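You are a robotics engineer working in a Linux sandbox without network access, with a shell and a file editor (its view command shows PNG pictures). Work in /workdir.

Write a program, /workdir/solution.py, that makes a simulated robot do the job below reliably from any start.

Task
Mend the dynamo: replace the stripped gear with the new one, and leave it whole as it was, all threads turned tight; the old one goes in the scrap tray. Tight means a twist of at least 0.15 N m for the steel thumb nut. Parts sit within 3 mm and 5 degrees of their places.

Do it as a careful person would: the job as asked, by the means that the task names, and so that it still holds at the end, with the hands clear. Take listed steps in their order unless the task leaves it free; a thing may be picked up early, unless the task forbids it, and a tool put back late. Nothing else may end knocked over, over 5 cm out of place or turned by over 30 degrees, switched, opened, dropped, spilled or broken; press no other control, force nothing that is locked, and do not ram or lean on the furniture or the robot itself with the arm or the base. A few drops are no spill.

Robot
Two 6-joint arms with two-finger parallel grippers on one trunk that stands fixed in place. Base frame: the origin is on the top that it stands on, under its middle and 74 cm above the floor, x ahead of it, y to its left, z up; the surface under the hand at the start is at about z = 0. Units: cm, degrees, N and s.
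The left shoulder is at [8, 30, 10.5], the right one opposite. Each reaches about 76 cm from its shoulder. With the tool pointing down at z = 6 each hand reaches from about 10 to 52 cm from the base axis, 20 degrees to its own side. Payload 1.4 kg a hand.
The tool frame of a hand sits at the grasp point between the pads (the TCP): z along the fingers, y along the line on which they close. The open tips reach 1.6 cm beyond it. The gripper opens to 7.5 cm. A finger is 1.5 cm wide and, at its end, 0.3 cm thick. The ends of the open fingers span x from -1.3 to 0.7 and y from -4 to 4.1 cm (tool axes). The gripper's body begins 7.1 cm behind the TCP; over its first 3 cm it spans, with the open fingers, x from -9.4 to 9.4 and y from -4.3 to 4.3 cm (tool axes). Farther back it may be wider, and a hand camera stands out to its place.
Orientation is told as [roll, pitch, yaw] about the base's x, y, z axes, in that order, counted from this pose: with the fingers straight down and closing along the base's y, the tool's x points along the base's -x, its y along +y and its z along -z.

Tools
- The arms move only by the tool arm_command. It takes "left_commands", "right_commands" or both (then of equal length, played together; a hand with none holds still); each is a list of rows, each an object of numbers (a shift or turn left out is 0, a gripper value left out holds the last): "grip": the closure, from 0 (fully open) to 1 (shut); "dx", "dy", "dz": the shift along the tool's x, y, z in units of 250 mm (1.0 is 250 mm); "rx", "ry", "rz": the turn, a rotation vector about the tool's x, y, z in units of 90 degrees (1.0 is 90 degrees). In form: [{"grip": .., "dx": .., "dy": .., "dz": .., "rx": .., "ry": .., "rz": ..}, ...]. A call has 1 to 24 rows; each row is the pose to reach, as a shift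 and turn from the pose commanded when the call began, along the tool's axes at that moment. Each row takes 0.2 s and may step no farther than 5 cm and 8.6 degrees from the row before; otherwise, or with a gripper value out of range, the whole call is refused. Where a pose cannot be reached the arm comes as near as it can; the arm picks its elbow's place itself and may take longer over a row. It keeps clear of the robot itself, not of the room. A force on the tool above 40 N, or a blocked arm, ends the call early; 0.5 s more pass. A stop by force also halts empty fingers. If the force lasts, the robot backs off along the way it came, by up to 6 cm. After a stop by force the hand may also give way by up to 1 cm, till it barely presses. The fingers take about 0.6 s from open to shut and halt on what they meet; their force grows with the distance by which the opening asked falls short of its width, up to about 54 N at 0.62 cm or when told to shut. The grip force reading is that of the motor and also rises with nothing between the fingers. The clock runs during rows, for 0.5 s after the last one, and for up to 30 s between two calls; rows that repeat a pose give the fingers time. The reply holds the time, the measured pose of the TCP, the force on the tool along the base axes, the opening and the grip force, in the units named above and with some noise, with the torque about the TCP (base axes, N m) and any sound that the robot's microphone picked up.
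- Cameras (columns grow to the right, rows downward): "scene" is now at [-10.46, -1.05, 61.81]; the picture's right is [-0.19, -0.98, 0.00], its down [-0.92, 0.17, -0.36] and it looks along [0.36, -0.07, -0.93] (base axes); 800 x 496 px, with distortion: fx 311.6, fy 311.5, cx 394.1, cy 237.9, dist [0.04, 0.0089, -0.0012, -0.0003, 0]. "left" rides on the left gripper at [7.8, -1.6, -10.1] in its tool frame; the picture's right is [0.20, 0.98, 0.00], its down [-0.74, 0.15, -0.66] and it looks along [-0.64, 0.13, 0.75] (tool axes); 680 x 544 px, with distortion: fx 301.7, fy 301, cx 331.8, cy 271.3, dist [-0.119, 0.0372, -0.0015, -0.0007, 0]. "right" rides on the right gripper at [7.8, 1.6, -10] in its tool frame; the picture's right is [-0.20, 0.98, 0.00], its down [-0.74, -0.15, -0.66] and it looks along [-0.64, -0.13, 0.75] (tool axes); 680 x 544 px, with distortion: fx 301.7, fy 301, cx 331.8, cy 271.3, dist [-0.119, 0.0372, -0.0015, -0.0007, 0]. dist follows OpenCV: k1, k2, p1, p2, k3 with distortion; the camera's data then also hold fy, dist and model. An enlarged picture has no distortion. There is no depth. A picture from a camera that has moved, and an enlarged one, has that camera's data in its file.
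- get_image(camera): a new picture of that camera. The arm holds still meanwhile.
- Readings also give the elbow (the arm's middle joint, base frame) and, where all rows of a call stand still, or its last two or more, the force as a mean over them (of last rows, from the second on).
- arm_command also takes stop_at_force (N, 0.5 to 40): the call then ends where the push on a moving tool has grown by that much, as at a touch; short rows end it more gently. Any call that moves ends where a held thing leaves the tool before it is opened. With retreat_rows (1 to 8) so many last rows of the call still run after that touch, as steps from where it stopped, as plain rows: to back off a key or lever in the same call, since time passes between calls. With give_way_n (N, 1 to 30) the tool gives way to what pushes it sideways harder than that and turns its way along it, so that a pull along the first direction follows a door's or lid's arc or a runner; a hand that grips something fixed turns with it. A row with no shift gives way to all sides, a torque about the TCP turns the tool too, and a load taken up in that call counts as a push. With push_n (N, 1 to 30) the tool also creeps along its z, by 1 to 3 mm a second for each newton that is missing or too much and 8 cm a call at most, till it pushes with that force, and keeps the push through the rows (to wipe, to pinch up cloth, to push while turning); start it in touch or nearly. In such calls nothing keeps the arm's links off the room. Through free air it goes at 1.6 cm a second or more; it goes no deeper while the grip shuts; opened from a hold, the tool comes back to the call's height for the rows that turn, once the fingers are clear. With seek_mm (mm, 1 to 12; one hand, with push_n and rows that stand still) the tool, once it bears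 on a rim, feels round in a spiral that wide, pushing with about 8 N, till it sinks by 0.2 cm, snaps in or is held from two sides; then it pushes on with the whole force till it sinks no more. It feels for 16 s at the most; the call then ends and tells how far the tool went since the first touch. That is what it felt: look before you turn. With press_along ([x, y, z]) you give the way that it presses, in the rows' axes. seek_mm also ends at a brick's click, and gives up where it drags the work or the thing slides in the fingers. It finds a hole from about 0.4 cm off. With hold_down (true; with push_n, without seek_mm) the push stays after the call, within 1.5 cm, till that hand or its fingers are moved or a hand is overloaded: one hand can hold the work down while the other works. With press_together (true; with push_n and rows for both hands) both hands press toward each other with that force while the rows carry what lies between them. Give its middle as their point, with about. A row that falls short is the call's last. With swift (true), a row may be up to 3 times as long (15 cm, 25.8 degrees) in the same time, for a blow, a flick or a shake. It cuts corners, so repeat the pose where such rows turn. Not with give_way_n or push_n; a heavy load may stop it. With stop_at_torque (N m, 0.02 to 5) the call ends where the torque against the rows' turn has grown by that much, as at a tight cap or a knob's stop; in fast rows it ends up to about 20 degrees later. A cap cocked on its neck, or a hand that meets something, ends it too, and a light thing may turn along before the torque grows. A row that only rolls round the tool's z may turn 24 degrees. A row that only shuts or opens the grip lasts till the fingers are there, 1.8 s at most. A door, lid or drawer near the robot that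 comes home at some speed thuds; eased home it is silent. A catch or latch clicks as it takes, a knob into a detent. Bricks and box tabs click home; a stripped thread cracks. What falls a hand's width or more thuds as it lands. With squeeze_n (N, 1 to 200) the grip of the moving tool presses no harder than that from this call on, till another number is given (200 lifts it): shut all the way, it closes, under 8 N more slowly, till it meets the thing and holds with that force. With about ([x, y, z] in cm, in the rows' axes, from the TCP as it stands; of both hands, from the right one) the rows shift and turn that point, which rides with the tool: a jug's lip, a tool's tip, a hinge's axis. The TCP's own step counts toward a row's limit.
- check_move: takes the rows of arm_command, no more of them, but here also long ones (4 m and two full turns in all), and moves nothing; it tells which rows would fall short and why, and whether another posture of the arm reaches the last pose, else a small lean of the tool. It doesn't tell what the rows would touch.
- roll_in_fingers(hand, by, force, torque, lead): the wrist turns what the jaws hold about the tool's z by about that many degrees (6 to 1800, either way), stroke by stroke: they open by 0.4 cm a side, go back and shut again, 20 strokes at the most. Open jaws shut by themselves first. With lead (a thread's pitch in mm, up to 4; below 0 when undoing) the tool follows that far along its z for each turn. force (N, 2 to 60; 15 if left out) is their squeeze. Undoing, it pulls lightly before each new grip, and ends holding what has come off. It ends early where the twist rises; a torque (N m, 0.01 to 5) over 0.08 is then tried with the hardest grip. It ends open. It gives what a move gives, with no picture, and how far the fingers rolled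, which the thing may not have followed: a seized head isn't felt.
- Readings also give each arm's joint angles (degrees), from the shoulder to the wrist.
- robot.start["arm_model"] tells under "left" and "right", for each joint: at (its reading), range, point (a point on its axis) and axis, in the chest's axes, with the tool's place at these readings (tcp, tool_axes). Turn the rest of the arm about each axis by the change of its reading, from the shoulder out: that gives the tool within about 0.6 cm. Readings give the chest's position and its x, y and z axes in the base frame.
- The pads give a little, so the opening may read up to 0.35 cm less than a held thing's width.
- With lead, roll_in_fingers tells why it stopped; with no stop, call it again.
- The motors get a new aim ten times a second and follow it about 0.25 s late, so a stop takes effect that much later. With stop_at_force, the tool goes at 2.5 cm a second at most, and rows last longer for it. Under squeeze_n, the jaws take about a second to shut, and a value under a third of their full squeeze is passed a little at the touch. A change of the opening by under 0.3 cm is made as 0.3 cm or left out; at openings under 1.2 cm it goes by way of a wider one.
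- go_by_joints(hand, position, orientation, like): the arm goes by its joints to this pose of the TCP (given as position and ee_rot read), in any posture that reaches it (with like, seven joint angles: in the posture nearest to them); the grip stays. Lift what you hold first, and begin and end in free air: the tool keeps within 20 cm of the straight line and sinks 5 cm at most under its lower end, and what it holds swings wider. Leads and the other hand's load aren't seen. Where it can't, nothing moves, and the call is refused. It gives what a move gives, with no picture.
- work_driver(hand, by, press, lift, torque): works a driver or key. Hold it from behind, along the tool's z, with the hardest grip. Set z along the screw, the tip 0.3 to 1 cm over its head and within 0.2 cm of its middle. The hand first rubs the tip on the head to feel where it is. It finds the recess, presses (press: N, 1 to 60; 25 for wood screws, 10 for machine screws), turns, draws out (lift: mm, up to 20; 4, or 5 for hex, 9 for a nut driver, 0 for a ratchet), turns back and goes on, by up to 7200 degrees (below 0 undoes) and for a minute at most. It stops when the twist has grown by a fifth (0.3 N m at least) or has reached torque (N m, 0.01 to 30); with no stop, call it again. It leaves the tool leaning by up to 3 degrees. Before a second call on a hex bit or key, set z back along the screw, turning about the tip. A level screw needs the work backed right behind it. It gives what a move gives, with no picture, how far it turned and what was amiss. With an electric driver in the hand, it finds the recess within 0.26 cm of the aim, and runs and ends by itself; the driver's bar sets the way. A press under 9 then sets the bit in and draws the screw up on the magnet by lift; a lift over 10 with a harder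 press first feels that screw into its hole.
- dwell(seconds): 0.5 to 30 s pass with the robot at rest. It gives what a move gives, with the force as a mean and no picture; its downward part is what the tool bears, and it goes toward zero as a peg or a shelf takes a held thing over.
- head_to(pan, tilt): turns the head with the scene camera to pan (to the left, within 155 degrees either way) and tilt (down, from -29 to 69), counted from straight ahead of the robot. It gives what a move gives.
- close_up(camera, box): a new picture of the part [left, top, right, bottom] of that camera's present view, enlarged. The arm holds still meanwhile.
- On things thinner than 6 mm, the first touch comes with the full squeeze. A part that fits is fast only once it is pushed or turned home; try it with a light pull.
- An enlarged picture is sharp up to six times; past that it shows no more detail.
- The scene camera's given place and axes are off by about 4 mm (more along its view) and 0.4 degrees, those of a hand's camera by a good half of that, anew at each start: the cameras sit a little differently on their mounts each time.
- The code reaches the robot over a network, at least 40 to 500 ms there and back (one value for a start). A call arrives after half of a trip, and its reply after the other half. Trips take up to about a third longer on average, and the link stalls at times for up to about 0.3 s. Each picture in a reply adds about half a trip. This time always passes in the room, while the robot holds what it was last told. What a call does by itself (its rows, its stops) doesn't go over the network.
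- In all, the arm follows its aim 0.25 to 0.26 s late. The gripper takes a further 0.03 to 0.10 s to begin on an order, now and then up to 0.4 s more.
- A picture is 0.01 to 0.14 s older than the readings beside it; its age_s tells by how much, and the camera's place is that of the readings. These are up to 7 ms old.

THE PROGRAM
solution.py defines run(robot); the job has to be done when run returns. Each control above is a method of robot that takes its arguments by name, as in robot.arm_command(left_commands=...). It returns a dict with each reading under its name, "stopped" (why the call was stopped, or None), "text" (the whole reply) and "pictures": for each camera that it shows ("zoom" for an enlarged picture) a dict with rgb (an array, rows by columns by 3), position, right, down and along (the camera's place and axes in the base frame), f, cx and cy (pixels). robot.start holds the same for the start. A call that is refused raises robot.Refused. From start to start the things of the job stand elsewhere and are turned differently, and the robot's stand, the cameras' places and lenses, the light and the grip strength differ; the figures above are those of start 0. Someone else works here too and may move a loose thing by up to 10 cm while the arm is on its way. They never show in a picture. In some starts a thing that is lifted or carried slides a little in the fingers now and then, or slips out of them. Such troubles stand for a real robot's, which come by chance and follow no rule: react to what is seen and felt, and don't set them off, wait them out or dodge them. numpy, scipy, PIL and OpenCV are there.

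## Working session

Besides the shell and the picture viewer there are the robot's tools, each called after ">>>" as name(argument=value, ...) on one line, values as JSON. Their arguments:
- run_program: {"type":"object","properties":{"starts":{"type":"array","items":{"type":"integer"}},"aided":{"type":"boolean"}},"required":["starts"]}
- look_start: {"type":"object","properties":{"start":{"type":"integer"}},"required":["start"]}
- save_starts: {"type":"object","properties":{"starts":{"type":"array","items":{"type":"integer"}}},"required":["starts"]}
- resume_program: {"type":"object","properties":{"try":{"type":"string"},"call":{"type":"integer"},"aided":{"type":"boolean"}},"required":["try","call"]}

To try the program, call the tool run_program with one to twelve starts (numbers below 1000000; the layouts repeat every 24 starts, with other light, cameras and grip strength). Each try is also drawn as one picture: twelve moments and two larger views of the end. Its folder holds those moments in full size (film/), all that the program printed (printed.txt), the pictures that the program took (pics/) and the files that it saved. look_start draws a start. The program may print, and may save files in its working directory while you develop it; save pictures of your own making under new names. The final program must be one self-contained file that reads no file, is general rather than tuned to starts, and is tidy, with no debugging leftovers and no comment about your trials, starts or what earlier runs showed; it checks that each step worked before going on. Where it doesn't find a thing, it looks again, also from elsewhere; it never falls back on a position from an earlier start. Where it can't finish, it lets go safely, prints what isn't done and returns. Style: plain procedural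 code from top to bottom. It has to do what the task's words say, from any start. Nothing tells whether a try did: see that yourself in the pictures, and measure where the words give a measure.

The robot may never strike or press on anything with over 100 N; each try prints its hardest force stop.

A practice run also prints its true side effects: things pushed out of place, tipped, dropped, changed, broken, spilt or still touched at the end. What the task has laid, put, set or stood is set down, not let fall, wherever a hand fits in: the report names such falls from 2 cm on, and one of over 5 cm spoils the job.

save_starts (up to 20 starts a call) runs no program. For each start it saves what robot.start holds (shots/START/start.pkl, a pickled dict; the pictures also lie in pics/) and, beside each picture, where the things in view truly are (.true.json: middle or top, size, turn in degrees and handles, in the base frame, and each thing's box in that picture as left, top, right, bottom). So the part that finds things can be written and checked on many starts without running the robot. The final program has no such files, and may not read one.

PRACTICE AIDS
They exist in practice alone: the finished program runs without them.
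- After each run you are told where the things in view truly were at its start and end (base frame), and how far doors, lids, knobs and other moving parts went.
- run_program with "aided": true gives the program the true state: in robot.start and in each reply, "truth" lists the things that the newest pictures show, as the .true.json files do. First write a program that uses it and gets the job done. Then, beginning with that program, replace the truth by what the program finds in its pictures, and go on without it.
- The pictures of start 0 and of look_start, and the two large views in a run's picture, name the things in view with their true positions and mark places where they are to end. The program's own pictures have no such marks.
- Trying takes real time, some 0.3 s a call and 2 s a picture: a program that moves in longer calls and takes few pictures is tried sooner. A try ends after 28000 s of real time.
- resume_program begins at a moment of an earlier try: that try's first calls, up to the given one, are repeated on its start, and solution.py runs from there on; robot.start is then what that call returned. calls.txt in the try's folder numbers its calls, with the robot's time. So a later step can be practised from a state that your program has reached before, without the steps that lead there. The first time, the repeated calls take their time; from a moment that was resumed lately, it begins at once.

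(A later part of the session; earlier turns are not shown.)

```bash
cd /workdir/dev; cat p1_geom.py p2_arm.py
```

```text
import cv2
import numpy as np
from scipy.linalg import block_diag
from scipy.ndimage import map_coordinates
from scipy.spatial.transform import Rotation

inv = np.linalg.inv
SIDE = {'left': 1.0, 'right': -1.0}
FOOT = {'left': (6.0, 30.0), 'right': (6.0, -30.0)}
DOWN = np.diag([-1.0, 1.0, -1.0, 1.0])
JOINT_LIMITS = np.array([[-148, 148], [-88, 118], [2, 175], [-88, 88], [2, 178], [-118, 118]], float)


# ---------------------------------------------------------------- geometry

def pose(x=0.0, y=0.0, z=0.0, rx=0.0, ry=0.0, rz=0.0):
    """A 4 x 4 pose from a shift and a rotation vector in degrees."""
    T = np.eye(4)
    T[:3, :3] = cv2.Rodrigues(np.radians([rx, ry, rz]))[0]
    T[:3, 3] = x, y, z
    return T


def numbers(T):
    """The inverse of pose()."""
    return np.r_[T[:3, 3], Rotation.from_matrix(T[:3, :3]).as_rotvec(degrees=True)]


def carry(T, points):
    return np.asarray(points, float) @ T[:3, :3].T + T[:3, 3]


def unit(v):
    return v / np.maximum(np.linalg.norm(v, axis=-1, keepdims=True), 1e-9)


def wrap(angle, period=360.0):
    return (angle + period / 2) % period - period / 2


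def heading(T):
    return np.degrees(np.arctan2(-T[0, 1], T[1, 1]))


def upright(x, y, z, yaw):
    """The pose of a hand that points straight down."""
    return pose(x, y, z, rz=yaw) @ DOWN


def jacobian(function, x, step=1e-3):
    at = function(x)
    return at, np.stack([(function(x + d) - at) / step for d in np.eye(len(x)) * step], 1)


def forward(hand, q):
    s = SIDE[hand]
    return (pose(*FOOT[hand], 10.5, rz=-s * q[0]) @ pose(2, ry=q[1]) @ pose(z=26.4, ry=q[2] - 90)
            @ pose(24.5, 0, 6, ry=q[3] - 90) @ pose(z=-7.4, rx=s * (q[4] - 90)) @ pose(rz=s * q[5])
            @ pose(-4.44, 0, -16.6) @ DOWN)


def backward(hand, T):
    """The joint angles that give a pose with the hand pointing roughly down."""
    s = SIDE[hand]
    U = T @ DOWN
    wrist = carry(U, [4.44, 0, 16.6]) - [*FOOT[hand], 10.5]
    swing = np.degrees(np.arctan2(wrist[1], wrist[0]))
    pitch, lean, roll = Rotation.from_matrix((pose(rz=-swing) @ U)[:3, :3]).as_euler('YXZ', degrees=True)
    r = np.hypot(wrist[0], wrist[1]) - 2 + 7.4 * np.sin(np.radians(pitch))
    z = wrist[2] + 7.4 * np.cos(np.radians(pitch))
    upper, fore, span = 26.4, np.hypot(24.5, 6), np.hypot(r, z)
    at_shoulder = np.degrees(np.arccos(np.clip((upper ** 2 + span ** 2 - fore ** 2) / (2 * upper * span), -1, 1)))
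    at_elbow = np.degrees(np.arccos(np.clip((upper ** 2 + fore ** 2 - span ** 2) / (2 * upper * fore), -1, 1)))
    shoulder = np.degrees(np.arctan2(r, z)) - at_shoulder
    elbow = 180 - at_elbow + np.degrees(np.arctan2(6, 24.5))
    return np.array([-s * swing, shoulder, elbow, pitch + 180 - shoulder - elbow, 90 + s * lean, s * roll])


def joint_margin(q):
    return min((q - JOINT_LIMITS[:, 0]).min(), (JOINT_LIMITS[:, 1] - q).min())


# ---------------------------------------------------------------- pictures

def camera_pose(pic):
    u, _, vt = np.linalg.svd(np.array([pic['right'], pic['down'], pic['along']], float).T)
    T = pose(*pic['position'])
    T[:3, :3] = u @ vt
    return T


def project(pic, points):
    depth = np.maximum(points[..., 2], 0.5)
    x, y = points[..., 0] / depth, points[..., 1] / depth
    if pic.get('dist') is not None:
        k1, k2, p1, p2, k3 = pic['dist']
        r2 = np.minimum(x * x + y * y, 3.0)
        k = 1 + r2 * (k1 + r2 * (k2 + r2 * k3))
        x, y = (x * k + 2 * p1 * x * y + p2 * (r2 + 2 * x * x),
                y * k + p1 * (r2 + 2 * y * y) + 2 * p2 * x * y)
    return np.stack([pic['f'] * x + pic['cx'], pic.get('fy', pic['f']) * y + pic['cy']], -1)


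def sample(image, pixels):
    if image.ndim == 3:
        return np.stack([sample(image[..., c], pixels) for c in range(image.shape[2])], -1)
    return map_coordinates(image, [pixels[..., 1], pixels[..., 0]], order=1, mode='nearest')


def within(pic, pixels, margin=6):
    rows, columns = pic['rgb'].shape[:2]
    return ((pixels > margin) & (pixels < [columns - margin, rows - margin])).all(-1)


def in_view(pic, pixels):
    return within(pic, pixels) & (sample(pic['hidden'], pixels) < 0.5)


def prepared(pic):
    """The picture with its colour as floats and with maps of its blueness, darkness, tone and hidden parts."""
    colour = np.asarray(pic['rgb'], np.float32)
    soft = cv2.GaussianBlur(colour, (0, 0), 0.7)
    blue = (soft[..., 2] - soft[..., 0]) / (soft[..., 2] + soft[..., 0] + 20)
    return dict(pic, colour=colour, soft=soft, blue=blue, dark=-np.log(soft.mean(2) + 10), tone=np.log(soft + 25),
                hidden=np.zeros_like(blue))


def edge_normals(pic, T, points, outward, along):
    """The pixels of outline points and the outward normals there."""
    at = project(pic, carry(T, points))
    tangent = unit(project(pic, carry(T, points + 0.02 * along)) - at)
    normal = np.stack([tangent[:, 1], -tangent[:, 0]], -1)
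    sign = np.sign(np.sum(normal * (project(pic, carry(T, points + 0.02 * outward)) - at), -1))
    return at, normal * sign[:, None]


def find_steps(feature, at, normal, reach, inside=-np.inf, outside=np.inf):
    """Along each normal, the place and the size of the largest fall of a map, or change of a colour."""
    k = 6
    t = np.arange(-reach - k / 2, reach + k / 2 + 0.01, 0.5)
    values = np.atleast_3d(sample(feature, at[:, None] + normal[:, None] * t[:, None]))
    sums = np.cumsum(np.pad(values, ((0, 0), (1, 0), (0, 0))), 1)
    i = np.arange(k, len(t) - k)
    before, after = (sums[:, i] - sums[:, i - k]) / k, (sums[:, i + k + 1] - sums[:, i + 1]) / k
    if feature.ndim == 3:
        fall = np.linalg.norm(before - after, axis=-1)
    else:
        before, after = before[..., 0], after[..., 0]
        fall = (before - after) * (before > np.reshape(inside, (-1, 1))) * (after < np.reshape(outside, (-1, 1)))
    best = (fall * (1 - 0.3 * np.abs(t[i]) / reach)).argmax(1)
    return t[i][best], fall[np.arange(len(at)), best]


def sharpen_steps(pic, at, normal, offset):
    """The same places to a fraction of a pixel, from the colours on both sides."""
    t = np.linspace(-3, 3, 25)
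    profile = sample(pic['colour'], at[:, None] + normal[:, None] * (offset[:, None] + t)[..., None])
    inner, outer = profile[:, :4].mean(1), profile[:, -4:].mean(1)
    change = inner - outer
    share = np.einsum('ijk,ik->ij', profile - outer[:, None], change) / (np.sum(change ** 2, 1)[:, None] + 1e-6)
    return offset + (np.clip(share, 0, 1).mean(1) - 0.5) * 6.25


def robust_fit(misfit, x, scale, prior, steps=5):
    """Least squares that disregards outliers; prior is the inverse covariance of x about zero."""
    for _ in range(steps):
        error, J = jacobian(misfit, x)
        weight = 1 / (1 + (error / scale) ** 2) ** 2 / scale ** 2
        information = J.T @ (J * weight[:, None]) + prior
        x = x - np.linalg.solve(information, J.T @ (weight * error) + prior @ x)
    return x, misfit(x), information


def box_outline(low, high, radius, eye, gap=0.35):
    """Points, outward normals and directions along the outline of a box with rounded edges."""
    low, high = np.array(low, float) + radius, np.array(high, float) - radius
    found = []
    for a in range(3):
        b, c = (a + 1) % 3, (a + 2) % 3
        for sb, sc in ((-1, -1), (-1, 1), (1, -1), (1, 1)):
            corner = np.zeros(3)
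            corner[b], corner[c] = (high if sb > 0 else low)[b], (high if sc > 0 else low)[c]
            sight = (eye - corner) * (np.arange(3) != a)
            sine = radius / np.linalg.norm(sight)
            for s in (-1, 1):
                normal = s * np.cross(unit(sight), np.eye(3)[a]) * np.sqrt(1 - sine ** 2) + unit(sight) * sine
                if normal[b] * sb > 0 and normal[c] * sc > 0:
                    for t in np.linspace(low[a] + 0.1, high[a] - 0.1, max(2, int((high[a] - low[a]) / gap))):
                        found.append([corner + radius * normal + t * np.eye(3)[a], normal, np.eye(3)[a]])
    return np.array(found).transpose(1, 0, 2)


def cogs(count, root, tip, root_angle=1.0, tip_angle=0.0, points=120):
    """The outline of a toothed wheel, with a tooth on its x axis."""
    a = (np.arange(points) + 0.5) * 360 / points
    r = np.interp(np.abs(wrap(a, 360 / count)), [tip_angle, root_angle], [tip, root])
    fine = a[:, None] + [-0.1, 0.1]
    slope = np.diff(np.interp(np.abs(wrap(fine, 360 / count)), [tip_angle, root_angle], [tip, root]))[:, 0] / np.radians(0.2)
    radial = np.stack([np.cos(np.radians(a)), np.sin(np.radians(a))], 1)
    return radial * r[:, None], unit(radial * r[:, None] - radial[:, ::-1] * [-1, 1] * slope[:, None])


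def circle(radius, x=0.0, points=40):
    places, outward = cogs(1, radius, radius, points=points)
    return places + [x, 0], outward


def line(start, end, points):
    return np.linspace(start, end, points), np.tile(unit(np.subtract(end, start))[::-1] * [1, -1], (points, 1))


def shape(*walls):
    """Upright walls, each an outline with its lower and upper level, as rows of x, y, normal, low and high."""
    return np.vstack([np.c_[places, outward, np.tile([low, high], (len(places), 1))] for (places, outward), low, high in walls])


def wall_outline(walls, eye):
    """Points, outward normals and directions along the outline of such walls."""
    facing = np.sum(walls[:, 2:4] * (eye[:2] - walls[:, :2]), 1) > 0
    zero = np.zeros(len(walls))
    return (np.c_[walls[:, :2], np.where(facing, walls[:, 4], walls[:, 5])], np.c_[walls[:, 2:4], zero],
            np.c_[-walls[:, 3], walls[:, 2], zero])


# ---------------------------------------------------------------- what is known of the robot and the room

# The ends of straight stretches of the left hand's open fingers' outline, in the tool frame.
FINGER_EDGES = np.array([
    [0.580, -4.483, -1.268, 0.578, -4.071, 1.006], [0.582, -5.705, -4.180, 0.594, -4.752, -1.917],
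    [-0.997, -3.682, 0.841, -2.777, -3.774, -0.808], [0.656, 4.077, 1.073, 0.664, 4.482, -1.248],
    [0.677, 4.728, -1.885, 0.684, 5.684, -4.192], [-2.644, 3.830, -0.893, -0.967, 3.761, 0.926],
    [-0.334, 3.755, 1.435, 0.452, 3.791, 1.523]]).reshape(-1, 2, 3)
FINGER_HULL = np.array([[x, y, z] for z, xs, ys in ((1.65, (-0.7, 0.8), (0, 0.5)), (-4.4, (-6.6, 0.8), (0, 2.9)),
                                                    (-7.5, (-9.4, -1), (0, 3.2))) for x in xs for y in ys])
BODY_HULL = np.array([[x, y, z] for x in (-9.4, -1.4) for y in (-5.2, 5.2) for z in (-5.4, -9)])
TIP = 1.55
# The outlines of the trunk's foot and of the near end of the left arm's plate.
ROBOT_FEET = np.vstack([circle(5.2)[0], line((2.4, 20), (9.6, 20), 20)[0], line((9.6, 20), (9.6, 30), 20)[0]])
CASE_LOW, CASE_HIGH = (-12.25, -5.5, 0.0), (12.25, 5.5, 3.8)

# The state of the filter: for each arm six lasting joint errors, six passing ones (play) and a
# shift; then the dynamo's x, y and heading.
ARM_SLOT = {'left': 0, 'right': 15}
LASTING = np.array([0.6, 0.8, 0.7, 2.8, 2.0, 2.8])
PASSING = np.array([0.16, 0.07, 0.07, 0.12, 0.12, 0.15])
S = {}


class Trouble(Exception):
    """A step that did not work and could not be made good."""


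class Slipped(Exception):
    """What a hand held has left it."""


def begin(robot):
    S.update(robot=robot, read=robot.start, state=np.zeros(33), mount={}, lens=robot.start['pictures'], place={},
             held=dict.fromkeys(SIDE), span={}, fallen=set(), heard='')
    S['doubt'] = {hand: arm_cover(hand) for hand in SIDE}
    S['cover'] = block_diag(S['doubt']['left'], S['doubt']['right'], np.eye(3))
    for hand in SIDE:
        S['mount'][hand] = inv(read_pose(hand)) @ camera_pose(robot.start['pictures'][hand])


def arm_cover(hand):
    """The covariance of an arm's errors: where the hand stands at first, they tilt it but hardly shift it."""
    mix = np.eye(15)
    mix[12:, :6] = -jacobian(lambda q: forward(hand, q)[:3, 3], backward(hand, read_pose(hand)))[1]
    return mix @ np.diag(np.r_[LASTING, PASSING, 0.5, 0.5, 0.4] ** 2) @ mix.T


def read_pose(hand):
    T = pose(*S['read'][hand + '_position'])
    T[:3, :3] = Rotation.from_euler('xyz', S['read'][hand + '_ee_rot'], degrees=True).as_matrix()
    return T @ DOWN


def opening(hand):
    return S['read'][hand + '_grip_width']


def true_pose(hand, state=None):
    """Where the hand truly is, given its readings and its joints' errors."""
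    e = (S['state'] if state is None else state)[ARM_SLOT[hand]:]
    q = backward(hand, read_pose(hand))
    return pose(*e[12:15]) @ forward(hand, q + e[:6] + e[6:12])


def joints_for(hand, T):
    """The joint readings at which the hand truly has this pose."""
    e = S['state'][ARM_SLOT[hand]:]
    return backward(hand, pose(*-e[12:15]) @ T) - e[:6] - e[6:12]


def winding(hand, T):
    """A pose's heading as the joints make it up, which does not wrap round."""
    q = joints_for(hand, T)
    return SIDE[hand] * (q[5] - q[0])


def dynamo(state=None):
    x, y, yaw = (S['state'] if state is None else state)[-3:]
    return pose(x, y, rz=yaw)


def loosen_dynamo(shift, turn):
    S['cover'][-3:, -3:] += np.diag([shift, shift, turn]) ** 2


def loosen_arm(hand, share):
    slot = slice(ARM_SLOT[hand], ARM_SLOT[hand] + 15)
    S['cover'][slot, slot] += share ** 2 * S['doubt'][hand]


def note_motion(hand, before):
    """Let the filter forget the joints' play, by as much as the arm has moved."""
    moved = np.abs(backward(hand, read_pose(hand)) - backward(hand, before)).max()
    keep = np.exp(-0.1 - moved / 10)
    slot = np.arange(6) + ARM_SLOT[hand] + 6
    scale = np.ones_like(S['state'])
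    scale[slot] = keep
    S['state'] *= scale
    S['cover'] *= np.outer(scale, scale)
    S['cover'][slot, slot] += PASSING ** 2 * (1 - keep ** 2)
    S['cover'][slot - 6, slot - 6] += 0.0002 * moved


# ---------------------------------------------------------------- moving

def act(hand, control, /, **arguments):
    before = read_pose(hand)
    S['read'] = getattr(S['robot'], control)(**arguments)
    S['heard'] += str(S['read'].get('heard') or '')
    note_motion(hand, before)
    odd(hand, control, arguments)
    if S['held'][hand] and opening(hand) < S['span'][hand] - 0.6:
        lose(hand)
    return S['read']


def lose(hand):
    """Note that the held part has fallen, and about where."""
    name, here = S['held'][hand], true_pose(hand)
    S['held'][hand] = None
    S['place'][hand, name] = pose(*here[:2, 3], rz=wrap(heading(here) + 70, 180) - 70)
    raise Slipped(f'the {name} has slipped out of the {hand} hand')


def rows_of(steps, **more):
    return [dict(zip(('dx', 'dy', 'dz', 'rx', 'ry', 'rz'), map(float, numbers(step) / [25, 25, 25, 90, 90, 90])), **more)
            for step in steps]


def send(hand, steps, grip=None, **options):
    """Play poses that are given in the frame of the tool as it is now."""
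    rows = rows_of(steps) if grip is None else rows_of(steps, grip=float(grip))
    return act(hand, 'arm_command', **{hand + '_commands': rows}, **options)


def from_foot(hand, place):
    """The distance and the bearing of a place from an arm's foot."""
    x, y = place[:2] - FOOT[hand]
    return np.hypot(x, y), np.degrees(np.arctan2(y, x))


def way_round(hand, start, goal):
    """Poses on an arc about the arm's foot, where the straight way would pass too near to it."""
    (r0, a0), (r1, a1) = from_foot(hand, start[:3, 3]), from_foot(hand, goal[:3, 3])
    nearest = min(from_foot(hand, place)[0] for place in np.linspace(start[:3, 3], goal[:3, 3], 21))
    if nearest > min(15.5, r0 - 1, r1 - 1):
        return []
    ends = [a0, wrap(heading(start) - a0)], [a1, wrap(heading(goal) - a1)]
    return [pose(*FOOT[hand], rz=bearing) @ upright(18, 0, goal[2, 3], roll)
            for bearing, roll in np.linspace(*ends, int(abs(a1 - a0) // 55) + 3)[1:-1]]


def reachable(hand, goal):
    """Whether the hand can come down to this pose from above."""
    q = joints_for(hand, goal)
    if joint_margin(q) < 0 or abs(q[5]) > 108:
        return False
    above, now = upright(*goal[:2, 3], 11, heading(goal)), backward(hand, read_pose(hand))
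    way = [np.r_[now[:5], roll] for roll in np.linspace(now[5], q[5], 3)[1:]]
    way += [joints_for(hand, T) for T in way_round(hand, true_pose(hand), above) + [above, goal]]
    rows = rows_of([inv(read_pose(hand)) @ forward(hand, joints) for joints in way])
    verdict = S['robot'].check_move(**{hand + '_commands': rows})['text']
    return str(len(rows)) not in verdict.split('(')[0]


def move(hand, goal, pace=2.5, spin=7.5, rest=0, pivot=(0, 0, 0), **options):
    """Go to a true pose, a pivot in the tool frame on a straight line; tell whether the move ran to its end."""
    for _ in range(4):
        here, origin = true_pose(hand), inv(read_pose(hand))
        shift = carry(goal, pivot) - carry(here, pivot)
        turn = winding(hand, goal) - winding(hand, here)
        lean = numbers(inv(here) @ pose(rz=-turn) @ goal)[3:]
        count = int(max(1, np.ceil(np.linalg.norm(shift) / pace), np.ceil((abs(turn) + np.linalg.norm(lean)) / spin)))
        steps = []
        for f in np.arange(1, min(count, 24 - rest) + 1) / count:
            T = pose(rz=turn * f) @ here @ pose(0, 0, 0, *lean * f)
            T[:3, 3] = carry(here, pivot) + shift * f - T[:3, :3] @ pivot
            q = np.clip(joints_for(hand, T), JOINT_LIMITS[:, 0] + 0.5, JOINT_LIMITS[:, 1] - 0.5)
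            steps.append(origin @ forward(hand, q))
        reply = send(hand, steps + steps[-1:] * rest, **options)
        if reply['stopped'] or 'out of reach' in reply['text']:
            return False
        if len(steps) == count:
            return True
    return False


def set_opening(hand, width):
    send(hand, [np.eye(4)], grip=1 - width / 7.5, squeeze_n=200)


def shut(hand, force):
    send(hand, [np.eye(4)] * 3, grip=1, squeeze_n=force)
    return opening(hand)


# ---------------------------------------------------------------- looking

def picture(camera):
    pic = prepared(S['robot'].get_image(camera=camera)['pictures'][camera])
    if camera in SIDE:
        pic['hidden'] = gripper_mask(camera, pic)
    return pic


def gripper_mask(hand, pic):
    mask = np.zeros(pic['rgb'].shape[:2], np.uint8)
    finger = FINGER_HULL + [0, opening(hand) / 2, 0]
    for hull in (finger, finger * [1, -1, 1], BODY_HULL):
        cv2.fillConvexPoly(mask, cv2.convexHull(project(pic, carry(inv(S['mount'][hand]), hull)).astype(np.int32)), 1)
    return mask.astype(np.float32)


def enlarged(hand, point, width):
    """A close-up of a point that is given in the tool frame, about so many centimetres wide."""
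    lens = S['lens'][hand]
    rows, columns = lens['rgb'].shape[:2]
    point = carry(inv(S['mount'][hand]), point)
    size = np.clip(width * lens['f'] / point[2], columns / 6, columns) * np.array([1, rows / columns])
    corner = np.clip(project(lens, point) - size / 2, 0, [columns, rows] - size)
    box = [int(round(v)) for v in np.r_[corner, corner + size]]
    return prepared(S['robot'].close_up(camera=hand, box=box)['pictures']['zoom'])


def hand_camera(hand, state=None):
    return true_pose(hand, state) @ S['mount'][hand]


def fit_mount(hand, pic):
    """Find where the camera sits on the hand from the outline of the open fingers."""
    edges = FINGER_EDGES * [1, SIDE[hand], 1]
    t = np.linspace(0, 1, 20)[:, None]
    points = (edges[:, :1] * (1 - t) + edges[:, 1:] * t).reshape(-1, 3)
    along = np.repeat(unit(edges[:, 1] - edges[:, 0]), 20, 0)

    def pixels(x, points):
        return project(pic, carry(inv(pose(*x) @ S['mount'][hand]), points))

    x = np.zeros(3)
    for reach in (20, 10, 5, 2, 2):
        at = pixels(x, points)
        normal = SIDE[hand] * unit(pixels(x, points + 0.02 * along) - at)[:, ::-1] * [1, -1]
        offset, fall = find_steps(pic['dark'], at, normal, reach, inside=-4.6)
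        seen = at + normal * (sharpen_steps(pic, at, normal, offset) if reach < 5 else offset)[:, None]
        x, error, _ = robust_fit(lambda x: np.sum((pixels(x, points) - seen) * normal, 1)[fall > 0.25],
                                 x, max(reach / 3, 0.5), np.eye(3) / 0.5 ** 2)
    S['mount'][hand] = pose(*x) @ S['mount'][hand]
    return np.sum(np.abs(error) < 0.7) > 100


def fit_case(pic, guess, prior, reaches, x=np.zeros(6)):
    """Fit the case's outline from a guess of its pose in the camera's frame; give the step from that guess, the
    information in it and the number of points that fit, which is none where the outline runs through even colour."""
    for reach in reaches:
        T = pose(*x) @ guess
        points, outward, along = box_outline(CASE_LOW, CASE_HIGH, 0.25, inv(T)[:3, 3])
        at, normal = edge_normals(pic, T, points, outward, along)
        top = (points[:, 2] > 3) & (along[:, 2] == 0)
        offset, fall = find_steps(pic['blue'], at, normal, reach, np.where(top, 0.12, -0.15), np.where(top, 0.05, -0.12))
        seen = at + normal * (sharpen_steps(pic, at, normal, offset) if reach < 5 else offset)[:, None]
        use = in_view(pic, seen) & (fall > np.where(top, 0.2, 0.1)) & (carry(T, points)[:, 2] > 2)
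        weight = np.where(top, 1, 0.2)
        x, error, information = robust_fit(
            lambda x: (weight * np.sum((project(pic, carry(pose(*x) @ guess, points)) - seen) * normal, 1))[use],
            x, reach / 3 if reach > 3 else 0.4, prior)
    sides = sample(pic['blue'], np.array([at - 3 * normal, at + 3 * normal]))
    astray = ((sides > 0.15).all(0) | (sides < -0.12).all(0) & top) & in_view(pic, at)
    return x, information, int(np.sum((np.abs(error) < 0.6) * np.where(top[use], 1, 0.5))) * (astray.sum() < 9)


def prior_about(T, spread):
    """The inverse covariance of a step pose(*x) @ T, from the spreads along and about T's own axes."""
    J = jacobian(lambda x: numbers(T @ pose(*x) @ inv(T)), np.zeros(6))[1]
    return inv(J @ np.diag(spread) ** 2 @ J.T)


def sight_case(hand, pic, most_surprise=4.0):
    """Correct the filter by the case's outline in a hand's picture; tell whether that was found."""
    def case_in_camera(state):
        return inv(hand_camera(hand, state)) @ dynamo(state)

    guess = case_in_camera(S['state'])
    J = jacobian(lambda state: numbers(case_in_camera(state) @ inv(guess)), S['state'])[1]
    spread = J @ S['cover'] @ J.T + np.eye(6) * 1e-6
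    blur = 300 * np.radians(np.sqrt(np.trace(spread[3:, 3:]))) + 15 * np.sqrt(np.trace(spread[:3, :3]))
    reaches = [r for r in (40, 25, 15, 8) if r < 5 * blur] + [4, 3, 3]
    variances, axes = np.linalg.eigh(spread)
    strides = 1.5 * (axes * np.sqrt(np.abs(variances))).T[2:] if blur > 15 else np.zeros((0, 6))
    x, information, count = max((fit_case(pic, guess, inv(spread), reaches, start) for start in [np.zeros(6), *strides, *-strides]),
                                key=lambda fit: fit[2])
    surprise = np.sqrt(x @ inv(spread) @ x)
    if surprise > 3.5 or count < 60: trace('case', hand, count, 'surprise', round(surprise, 1), x.round(2))
    if count < 42 or surprise > most_surprise:
        return False
    gain = S['cover'] @ J.T @ inv(spread)
    S['state'] = S['state'] + gain @ x
    cover = S['cover'] - gain @ (spread - inv(information)) @ gain.T
    S['cover'] = (cover + cover.T) / 2
    return True
```

```bash
cd /workdir/dev; cat p3_find.py p3_more.py
```

```text
# ---------------------------------------------------------------- finding things

def plan_view(pic, camera, z, low, high, step):
    """The picture as seen from above on the level z: its grid of places, their colours and which are in view."""
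    grid = np.stack(np.meshgrid(np.arange(low[0], high[0], step), np.arange(low[1], high[1], step), [z], indexing='ij'), -1)[:, :, 0]
    local = carry(inv(camera), grid)
    pixels = project(pic, local)
    seen = within(pic, pixels, 2) & (local[..., 2] > 0.55 * np.linalg.norm(local, axis=-1))
    return grid, sample(pic['soft'], pixels), seen & (sample(pic['hidden'], pixels) < 0.5)


def contrast(a, b):
    return (a - b) / (a + b + 20)


def is_blue(colour):
    return contrast(colour[..., 2], colour[..., 0]) > 0.14


def is_red(colour):
    return (contrast(colour[..., 0], colour[..., 1]) > 0.27) & (contrast(colour[..., 1], colour[..., 2]) < 0.15)


def is_yellow(colour):
    return (contrast(colour[..., 1], colour[..., 2]) > 0.32) & (contrast(colour[..., 0], colour[..., 1]) < 0.2)


def is_plain(colour):
    """Neither wood nor any strong colour."""
    warmth = contrast(colour[..., 0], colour[..., 2])
    strength = contrast(colour.max(-1), colour.min(-1))
    wood = warmth[(warmth > 0.07) & (strength < 0.36)]
    return (warmth < 0.5 * (np.median(wood) if wood.size > 100 else 0.15)) & (strength < 0.17)


def is_bare(colour):
    """Of the table's own colour."""
    hue = np.stack([contrast(colour[..., 0], colour[..., 2]), contrast(colour[..., 0], colour[..., 1])], -1)
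    wood = hue[(hue[..., 0] > 0.07) & (hue[..., 0] < 0.36)]
    usual = np.median(wood, 0) if len(wood) else np.ones(2)
    return (hue[..., 0] > 0.5 * usual[0]) & (hue[..., 0] < usual[0] + 0.17) & (np.abs(hue[..., 1] - usual[1]) < 0.06)


def best_places(grid, values, size, pattern, yaws, count=1, bias=0.0):
    """The poses at which a pattern of weights fits a plan view best, each with its score."""
    step = grid[1, 0, 0] - grid[0, 0, 0]
    u, v = np.meshgrid(*[np.arange(-round(size / step), round(size / step) + 1) * step] * 2, indexing='ij')
    scores = np.array([cv2.filter2D(values.astype(np.float32), -1, pattern(c * u + s * v, c * v - s * u).astype(np.float32),
                                    borderType=cv2.BORDER_CONSTANT)
                       for c, s in zip(np.cos(np.radians(yaws)), np.sin(np.radians(yaws)))])
    best, found = scores.max(0) + bias, []
    for _ in range(count):
        i = np.unravel_index(best.argmax(), best.shape)
        found.append((best[i], pose(*grid[i][:2], rz=yaws[scores[(slice(None),) + i].argmax()])))
        best[np.linalg.norm(grid - grid[i], axis=-1) < 2] = -1
    return found


def share(mask):
    return mask / mask.sum()


def case_pattern(u, v):
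    beyond = np.maximum(np.abs(u) - 12.25, np.abs(v) - 5.5)
    return share((beyond < 0) & (beyond > -1.5)) - 0.7 * share((beyond > 0.3) & (beyond < 2.5))


def spot_dynamo(pic, camera):
    """The dynamo's x, y and heading from anywhere in a picture, or None."""
    grid, colour, seen = plan_view(pic, camera, CASE_HIGH[2], (-5, -30), (45, 40), 0.2)
    score, rough = best_places(grid, is_blue(colour) & seen, 17, case_pattern, np.arange(-180, 0, 2))[0]
    if score < 0.35:
        return None
    guess = inv(camera) @ rough
    x, _, count = fit_case(pic, guess, prior_about(guess, [1.5, 1.5, 0.1, 0.1, 0.1, 4]), (20, 10, 6, 3, 3))
    found = camera @ pose(*x) @ guess
    return np.r_[found[:2, 3], heading(found)] if count > 40 else None


def place_dynamo(found):
    S['state'][-3:] = found
    S['cover'][-3:], S['cover'][:, -3:] = 0, 0
    loosen_dynamo(0.7, 1.0)


def find_dynamo(pic):
    """Find the dynamo with the scene camera, turning the head where this picture does not show it."""
    for pan, tilt in ((0, 69), (30, 65), (-30, 65), (0, 50), (0, 69)):
        found = spot_dynamo(pic, camera_pose(pic))
        trace('SCENE', found)
        if found is not None:
            return place_dynamo(found)
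        S['read'] = S['robot'].head_to(pan=pan, tilt=tilt)
        pic = picture('scene')
    raise Trouble('the dynamo is not to be found')


def look(hand):
    """Take a picture with the hand's camera and bring what is known of the dynamo's place up to date."""
    pic = picture(hand)
    if sight_case(hand, pic):
        return pic
    for shift, turn, share in ((0.3, 1.5, 0.0), (1.5, 6.0, 0.0), (0.0, 0.0, 0.7)):
        loosen_dynamo(shift, turn)
        loosen_arm(hand, share)
        if sight_case(hand, pic, 8.0):
            return pic
    found = spot_dynamo(pic, hand_camera(hand))
    trace('RESPOT', found)
    if found is not None:
        place_dynamo(found)
        if sight_case(hand, pic, 8.0):
            return pic
    find_dynamo(picture('scene'))
    return pic


def case_raised(hand, u):
    """How far the case stands above its place on the table at u; infinite where it is not seen."""
    pic = picture(hand)
    guess = inv(hand_camera(hand)) @ dynamo()
    x, _, count = fit_case(pic, guess, prior_about(guess @ pose(-u), [0.1, 0.1, 0.15, 0.5, 2.0, 0.5]), (25, 15, 8, 4, 3))
    trace('raised', count, carry(inv(guess) @ pose(*x) @ guess, [u, 0, 0]).round(2))
    return carry(inv(guess) @ pose(*x) @ guess, [u, 0, 0])[2] if count > 30 else np.inf


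def disc_pattern(radius, rim):
    return lambda u, v: share(np.hypot(u, v) < radius) - share(np.abs(np.hypot(u, v) - radius - rim) < rim / 2)


OUTLINES = {
    'nut': shape((circle(1.205, points=80), 1.45, 1.45), (circle(0.335), 1.45, 1.45)),
    'knob': shape((cogs(12, 2.2, 2.345, 10, 2, 144), 1.12, 2.17)),
    'new gear': shape((cogs(20, 1.77, 2.19, 6.2, 1.8, 240), 0, 0.6), (circle(0.325), 1.8, 1.8)),
    'bar': shape((line((-11, -1.6), (11, -1.6), 60), 0.5, 0.5), (line((11, 1.6), (-11, 1.6), 60), 0.5, 0.5),
                 (line((11.5, -1.4), (11.5, 1.4), 12), 0.5, 0.5), (line((-11.5, 1.4), (-11.5, -1.4), 12), 0.5, 0.5),
                 (circle(0.68, -3.5, 30), 0.5, 0.5), (circle(0.35, -10, 10), 0.5, 0.5), (circle(0.35, 10, 10), 0.5, 0.5))}


def edge_strength(pic, walls, T, shifts):
    """How much of an outline lies on edges of the picture, for a pose moved by each of many shifts along its own axes."""
    points, outward, along = wall_outline(walls, inv(T)[:3, 3])
    normal = edge_normals(pic, T, points, outward, along)[1]
    at = project(pic, carry(T, points + shifts[:, None]))
    span = normal * max(1.5, 0.045 * pic['f'] / T[2, 3])
    change = np.linalg.norm(sample(pic['tone'], at + span) - sample(pic['tone'], at - span), axis=-1)
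    return (np.minimum(change, 0.6) * within(pic, at)).mean(1)


def fit_outline(pic, name, guess, spread, shifts, turns=(0,)):
    """A thing's pose in the camera's frame, searched about a guess, and the share of its outline that fits."""
    walls = OUTLINES[name]
    shifts = np.stack(np.meshgrid(*shifts), -1).reshape(-1, 3)
    scores = [edge_strength(pic, walls, guess @ pose(rz=turn), carry(pose(rz=-turn), shifts)) for turn in turns]
    i, j = np.unravel_index(np.argmax(scores), np.shape(scores))
    guess = guess @ pose(rz=turns[i])
    x = numbers(guess @ pose(*carry(pose(rz=-turns[i]), shifts[j])) @ inv(guess))
    prior = prior_about(guess @ pose(rz=-turns[i]), spread)
    for reach in np.maximum(np.array([0.12, 0.06, 0.04]) * pic['f'] / guess[2, 3], 2.5):
        T = pose(*x) @ guess
        points, outward, along = wall_outline(walls, inv(T)[:3, 3])
        at, normal = edge_normals(pic, T, points, outward, along)
        offset, fall = find_steps(pic['tone'], at, normal, reach)
        seen = at + normal * sharpen_steps(pic, at, normal, offset)[:, None]
        use = within(pic, seen) & (fall > 0.1)
        x, error, _ = robust_fit(lambda x: np.sum((project(pic, carry(pose(*x) @ guess, points)) - seen) * normal, 1)[use],
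                                 x, reach / 3, prior)
    if 'DBG' in globals(): DBG.update(at=project(pic, carry(pose(*x) @ guess, points)), good=seen[use][np.abs(error) < reach / 2], bad=seen[use][np.abs(error) >= reach / 2])
    return pose(*x) @ guess, np.sum(np.abs(error) < reach / 2) / max(within(pic, at).sum(), 1)


def bar_pattern(u, v):
    beyond = np.maximum(np.abs(u) - 11.5, np.abs(v) - 1.6)
    return share(beyond < 0) - share((beyond > 0.4) & (beyond < 1.4))


# For each loose part: the level of its widest face and of the fingertips above its foot, its width in the grip,
# the grip's force, the angle after which it looks the same, and its pattern in a plan view.
PARTS = {
    'knob': dict(level=1.7, tips=0.65, width=4.42, force=40, period=30, size=4.5, pattern=disc_pattern(2.1, 1.3)),
    'nut': dict(level=1.45, tips=0.4, width=2.44, force=25, period=0, size=2.5, pattern=disc_pattern(1.1, 0.7)),
    'bar': dict(level=0.5, tips=-0.05, width=3.15, force=45, period=180, size=13.5, pattern=bar_pattern),
    'new gear': dict(level=0.6, tips=0.85, width=1.75, force=30, period=18, size=4, pattern=disc_pattern(1.9, 1.0)),
    'old gear': dict(level=0.6, tips=0.85, width=1.75, force=30, period=18, size=4, pattern=disc_pattern(1.8, 1.0))}
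OUTLINES['old gear'] = OUTLINES['new gear']
NEAR = np.arange(-0.42, 0.43, 0.06)


def turns_of(name):
    period = PARTS[name]['period']
    return np.arange(-period / 2, period / 2, 3) if 0 < period < 90 else (0,)


def on_case(point):
    u, v, _ = carry(inv(dynamo()), point)
    return abs(u) < CASE_HIGH[0] and abs(v) < CASE_HIGH[1]


def colour_of(name):
    return is_yellow if name == 'new gear' else is_plain


def patches(hand, pic, name, near, radius):
    """Places within a radius of a pose that have a part's colour and size, each as a score and a pose."""
    part, found, yaw = PARTS[name], [], heading(near)
    near, reach = near[:2, 3], radius + part['size']
    for floor in (0.3 if 'gear' in name else 0.0, CASE_HIGH[2]):
        grid, colour, seen = plan_view(pic, hand_camera(hand), floor + part['level'], near - reach, near + reach, max(0.1, reach / 130))
        yaws = np.arange(0, 180, 2) if name == 'bar' else [0]
        for score, T in best_places(grid, colour_of(name)(colour) & seen, part['size'], part['pattern'], yaws, 5):
            away = np.linalg.norm(T[:2, 3] - near)
            if score > 0.3 and away < radius and on_case(T[:3, 3]) == (floor > 1):
                turn = yaw + wrap(heading(T) - yaw, 180) if name == 'bar' else yaw
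                found.append((score - 0.02 * away, pose(*T[:2, 3], floor, rz=turn)))
    return found


def spot(hand, pic, name, near):
    """The pose of a part that stands upright at or about a place, from a hand's picture, or None."""
    camera = hand_camera(hand)
    for score, T in sorted([(0.6, near)] + patches(hand, pic, name, near, 15), key=lambda patch: -patch[0]):
        found, fit = fit_outline(pic, name, inv(camera) @ T, (0.4, 0.4, 0.02, 0.2, 0.2, 4), (NEAR, NEAR, [0]), turns_of(name))
        trace('spot', name, round(score, 2), round(fit, 2), numbers(T).round(2), numbers(camera @ found).round(2))
        if fit > (0.45 if name == 'old gear' else 0.55):
            return camera @ found
    return None


def spot_closely(hand, name, near, levels):
    """The same from a close-up, for a part that is close below the hand."""
    if name == 'bar':
        pic = picture(hand)
    else:
        pic = enlarged(hand, carry(inv(true_pose(hand)) @ near, [0, 0, PARTS[name]['level']]), 2 * PARTS[name]['size'])
    camera = hand_camera(hand)
    found, fit = fit_outline(pic, name, inv(camera) @ near, (0.4, 0.4, 0.2, 1, 1, 2), (NEAR * 1.5, NEAR * 1.5, levels), turns_of(name))
    trace('closely', name, round(fit, 2), numbers(camera @ found).round(2))
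    return camera @ found if fit > 0.5 else None


def spot_tray(pic, camera):
    """The middle of the red tray, or None."""
    grid, colour, seen = plan_view(pic, camera, 1.2, (0, -45), (45, 15), 0.3)
    score, found = best_places(grid, is_red(colour) & seen, 11, disc_pattern(5.5, 2.5), [0])[0]
    trace('tray', round(score, 2), found[:2, 3])
    return found[:2, 3] if score > 0.42 else None


def tooth_phase(pic, camera, middle, radius, count, values):
    """The angle at which a wheel has a tooth, from a ring of its picture through the teeth."""
    places = circle(radius, points=count * 12)[0]
    ring = sample(values, project(pic, carry(inv(camera), np.c_[places, np.zeros(len(places))] + middle)))
    wave = np.mean(ring * np.exp(1j * count * np.arctan2(places[:, 1], places[:, 0])))
    return np.degrees(np.angle(wave)) / count, abs(wave)


def in_hand(hand, name, expected=None):
    """The pose of the held part in the tool frame, or None where it is not seen there."""
    if expected is None:
        expected = DOWN @ pose(z=-TIP - PARTS[name]['tips'])
    along, up = np.arange(-0.7, 0.71, 0.05), np.arange(-0.45, 0.46, 0.15)
    if name == 'bar':
        pic = picture(hand)
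        camera = S['mount'][hand]
        found, fit = fit_outline(pic, name, inv(camera) @ expected, (0.5, 0.15, 0.3, 0.5, 3, 0.7), (along, [-0.1, 0, 0.1], up))
        expected, spread, shifts, turns = camera @ found, (0.5, 0.02, 0.04, 0.2, 0.2, 0.1), (along / 2, [0], [0]), (0,)
        pic = enlarged(hand, carry(expected, [-2.5, 0, 0.5]), 7)
    else:
        fit, spread, shifts, turns = 1, (0.4, 0.15, 0.3, 0.5, 2, 4), (along, [-0.1, 0, 0.1], up), turns_of(name)
        pic = enlarged(hand, carry(expected, [0, 0, PARTS[name]['level']]), 4.6 if name == 'nut' else 7)
    camera = S['mount'][hand]
    found, close_fit = fit_outline(pic, name, inv(camera) @ expected, spread, shifts, turns)
    trace('in hand', name, round(fit, 2), round(close_fit, 2), numbers(DOWN @ camera @ found @ pose(z=TIP + PARTS[name]['tips'])).round(2))
    return camera @ found if min(fit, close_fit) > 0.45 else None


def level_on_axis(hand, name, home):
    """The level of a part's foot where it is on its stud, pin or shaft, or None where it is not there."""
    pic = picture(hand) if name == 'bar' else enlarged(
        hand, carry(inv(true_pose(hand)) @ dynamo() @ home, [0, 0, PARTS[name]['level']]), 2.4 * PARTS[name]['size'])
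    case = inv(hand_camera(hand)) @ dynamo()
    found, fit = fit_outline(pic, name, case @ home, (0.03, 0.03, 0.5, 0.3, 0.3, 0.3 if name == 'bar' else 4),
                             ([0], [0], np.arange(-0.3, 1.0, 0.05)), turns_of(name))
    x, y, z = (inv(home) @ inv(case) @ found)[:3, 3]
    trace('on axis', name, round(fit, 2), numbers(inv(home) @ inv(case) @ found).round(2))
    return home[2, 3] + z if fit > 0.5 and np.hypot(x, y) < 0.25 else None


# ---------------------------------------------------------------- recognising a part that has fallen

# The parts as stacks of cylinders (radius, low, high) with further rings on their faces (radius, level); the level
# of the waist, which is the middle of the widest cylinder, and the size of the smallest detail that counts.
SOLIDS = {
    'nut': dict(stack=[(0.75, 0, 0.4), (1.21, 0.6, 1.45)], rings=[(0.335, 0), (0.335, 1.45)], waist=1.0, grain=0.08),
    'knob': dict(stack=[(1.0, 0, 0.8), (2.3, 1.05, 2.1)], rings=[(0.36, 0), (1.4, 2.25)], waist=1.55, grain=0.15),
    'new gear': dict(stack=[(0.875, 0.6, 1.8), (1.98, 0, 0.6)], rings=[(0.325, 0), (0.325, 1.8)], waist=0.3, grain=0.17),
    'bar': dict(waist=0.5, grain=0.22)}
SOLIDS['old gear'] = SOLIDS['new gear']
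FIELD = 64


def lean_of(T):
    return np.degrees(np.arccos(np.clip(T[2, 2], -1, 1)))


def attitudes(name, yaw):
    if name == 'bar':
        return [pose(rz=yaw + turn) @ pose(ry=pitch) for turn in range(-88, 90, 4) for pitch in (0, 8, -8, 17, -17)]
    return [pose(rz=azimuth) @ pose(ry=lean) for lean in (0, 20, 40, 65, 90, 115, 140, 160, 180)
            for azimuth in np.linspace(0, 360, int(1 + 18 * np.sin(np.radians(lean))), endpoint=False)]


def solid_outline(name, eye):
    """Points and directions along those edges of a part that an eye sees, with the part's waist as origin."""
    solid, parts = SOLIDS[name], []
    eye = eye + [0, 0, solid['waist']]
    if name == 'bar':
        points, _, along = wall_outline(OUTLINES[name], eye)
        return points - [0, 0, solid['waist']], along
    for radius, level in [(r, z) for r, *levels in solid['stack'] for z in levels] + solid['rings']:
        a = np.linspace(0, 2 * np.pi, int(3.2 * radius / solid['grain']), endpoint=False)
        parts.append(np.stack([radius * np.cos(a), radius * np.sin(a), level + 0 * a, -np.sin(a), np.cos(a), 0 * a], 1))
    for radius, low, high in solid['stack']:
        z = np.arange(low + solid['grain'], high, 2 * solid['grain'])
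        for side in (-1, 1) if np.hypot(*eye[:2]) > 0.3 * abs(eye[2]) else ():
            a = np.arctan2(eye[1], eye[0]) + side * np.arccos(min(radius / np.hypot(*eye[:2]), 1))
            parts.append(np.stack(np.broadcast_arrays(radius * np.cos(a), radius * np.sin(a), z, 0, 0, 1), 1))
    points, along = np.hsplit(np.vstack(parts), 2)
    rays = points[:, None] + unit(eye - points)[:, None] * np.geomspace(0.1, 4, 14)[:, None]
    out, up = np.hypot(rays[..., 0], rays[..., 1]), rays[..., 2]
    hidden = np.any([(out < r - 0.01) & (up > low + 0.01) & (up < high - 0.01) for r, low, high in solid['stack']], (0, 2))
    return points[~hidden] - [0, 0, solid['waist']], along[~hidden]


def edge_view(hand, name, point):
    """A close-up, redrawn as if the camera faced a point, as a field of the doubled directions of the edges
    that lie next to the part's colour."""
    grain, camera = SOLIDS[name]['grain'], hand_camera(hand)
    pic = picture(hand) if name == 'bar' else enlarged(hand, carry(inv(true_pose(hand)), point), 2.3 * FIELD * grain)
    turn = Rotation.align_vectors([point - camera[:3, 3]], [camera[:3, 2]])[0].as_rotvec(degrees=True)
    T = pose(*camera[:3, 3], *turn) @ pose(*-camera[:3, 3]) @ camera
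    f = np.linalg.norm(point - camera[:3, 3]) / grain
    x, y = np.meshgrid(*[np.arange(-FIELD, FIELD) / f] * 2)
    rays = carry(inv(camera) @ T, np.stack([x, y, 1 + 0 * x], -1))
    pixels = project(pic, rays)
    down, right = np.gradient(sample(cv2.GaussianBlur(pic['tone'], (0, 0), 0.7 * pic['f'] / f), pixels), axis=(0, 1))
    field = np.sum((right + 1j * down) ** 2, -1) * in_view(pic, pixels)
    coloured = colour_of(name)(sample(pic['soft'], pixels))
    near = np.minimum(4 * cv2.GaussianBlur(coloured.astype(np.float32), (0, 0), 2.5), 1)
    return dict(f=f, cx=FIELD, cy=FIELD, back=inv(T), field=near * field / (np.abs(field) + 0.0016))


def template(view, name, T):
    """The pixels of a part's edges in a view, the weights that the field gets there, and the score due to chance."""
    T = view['back'] @ T
    points, along = solid_outline(name, inv(T)[:3, 3])
    at = project(view, carry(T, points))
    tangent = (project(view, carry(T, points + SOLIDS[name]['grain'] * along)) - at) @ [1, 1j]
    crowd = np.exp(-np.sum((at[:, None] - at) ** 2, -1) / 4) @ np.abs(tangent)
    weights = -np.conj(tangent ** 2) / (np.abs(tangent) * crowd + 1e-9) / 55
    return at, weights, 0.25 * np.abs(weights).sum() + 0.04 * min(7 * np.hypot(*(inv(view['back']) @ T)[:2, 2]), 1)


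def likeness(views, name, T):
    """How well a pose fits the views, each of which may be off a little."""
    shifts = np.stack(np.meshgrid(*[np.linspace(-2.4, 2.4, 9)] * 2), -1).reshape(-1, 2)
    strain = 0.5 * np.sum((shifts * min(SOLIDS[name]['grain'], 0.12)) ** 2, 1)
    scores = []
    for view in views:
        at, weights, chance = template(view, name, T)
        scores.append(np.max(np.real(sample(view['field'], at + shifts[:, None]) @ weights) - strain) - chance)
    return np.mean(scores)


def supported(name, points):
    """Whether a part can rest with its waist at these points: on the dynamo, or low beside it."""
    beyond = (np.abs(carry(inv(dynamo()), points)[..., :2]) - CASE_HIGH[:2]).max(-1)
    return ((points[..., 2] > 4) | (beyond > -0.5)) & ((points[..., 2] < 3.3) | (beyond < PARTS[name]['size'] - 1.5))


def likely_poses(views, name, point, turns, levels, spread):
    """For each attitude and each level, the pose of a part's waist near them that fits the views best; the best first."""
    found, grain = [], SOLIDS[name]['grain']
    spectra = [np.fft.fft2(view['field']) for view in views]
    across = np.arange(-spread, spread, grain)
    for level, heights in levels:
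        middle = np.r_[point[:2], level]
        grid = np.stack(np.meshgrid(across, across, heights), -1).reshape(-1, 3) + middle
        grid = grid[supported(name, grid)]
        cells = [np.round(project(view, carry(view['back'], grid))).astype(int).T % (2 * FIELD) for view in views]
        for turn in turns if len(grid) else ():
            total = 0
            for view, spectrum, (columns, rows) in zip(views, spectra, cells):
                at, weights, chance = template(view, name, pose(*middle) @ turn)
                kernel = np.zeros_like(spectrum)
                offsets = np.round(project(view, carry(view['back'], middle)) - at).astype(int) % (2 * FIELD)
                np.add.at(kernel, (offsets[:, 1], offsets[:, 0]), weights)
                scores = np.fft.ifft2(spectrum * np.fft.fft2(kernel)).real - chance
                total += (scores + cv2.dilate(scores, np.ones((3 if grain > 0.1 else 5,) * 2)) * 3)[rows, columns]
            found.append((total.max(), pose(*grid[total.argmax()]) @ turn))
    return [T for _, T in sorted(found, key=lambda entry: -entry[0])]


def refined(views, name, T):
    """Climb from a pose to the one that fits best; give the score and the pose."""
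    grain, best = SOLIDS[name]['grain'], likeness(views, name, T)
    steps = np.diag([grain, grain, 0.3, 8, 3, 1.5]) if name == 'bar' else np.diag([grain, grain, 0.3, 8, 8, 0])[:5]
    for step in [sign * scale * step for scale in (1, 1, 0.4, 0.4) for step in steps for sign in (1, -1)]:
        for _ in range(4):
            trial = pose(*step[:3]) @ T @ pose(0, 0, 0, *step[3:])
            score = likeness(views, name, trial)
            if score <= best:
                break
            best, T = score, trial
    return best, T


def best_pose(views, name, near):
    """The score and the pose of a part's waist that fit the views of a place best."""
    levels = [(level, np.arange(-1.25, 1.3, 0.25)) for level in (1.4, 4.2, 5.6, 8.2)]
    distinct = []
    for T in likely_poses(views, name, near[:3, 3], attitudes(name, heading(near)), levels, min(38 * SOLIDS[name]['grain'], 5)):
        if len(distinct) < 5 and all(T[:3, 2] @ U[:3, 2] < 0.98 or np.linalg.norm((T - U)[:3, 3]) > 1 for U in distinct):
            distinct.append(T)
    return max((refined(views, name, T) for T in distinct), key=lambda fit: fit[0])


def waist_height(name, T):
    """How high a round part's waist lies above its lowest point."""
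    solid = SOLIDS[name]
    return max(r * np.hypot(*T[:2, 2]) - (z - solid['waist']) * T[2, 2] for r, *levels in solid['stack'] for z in levels)
```

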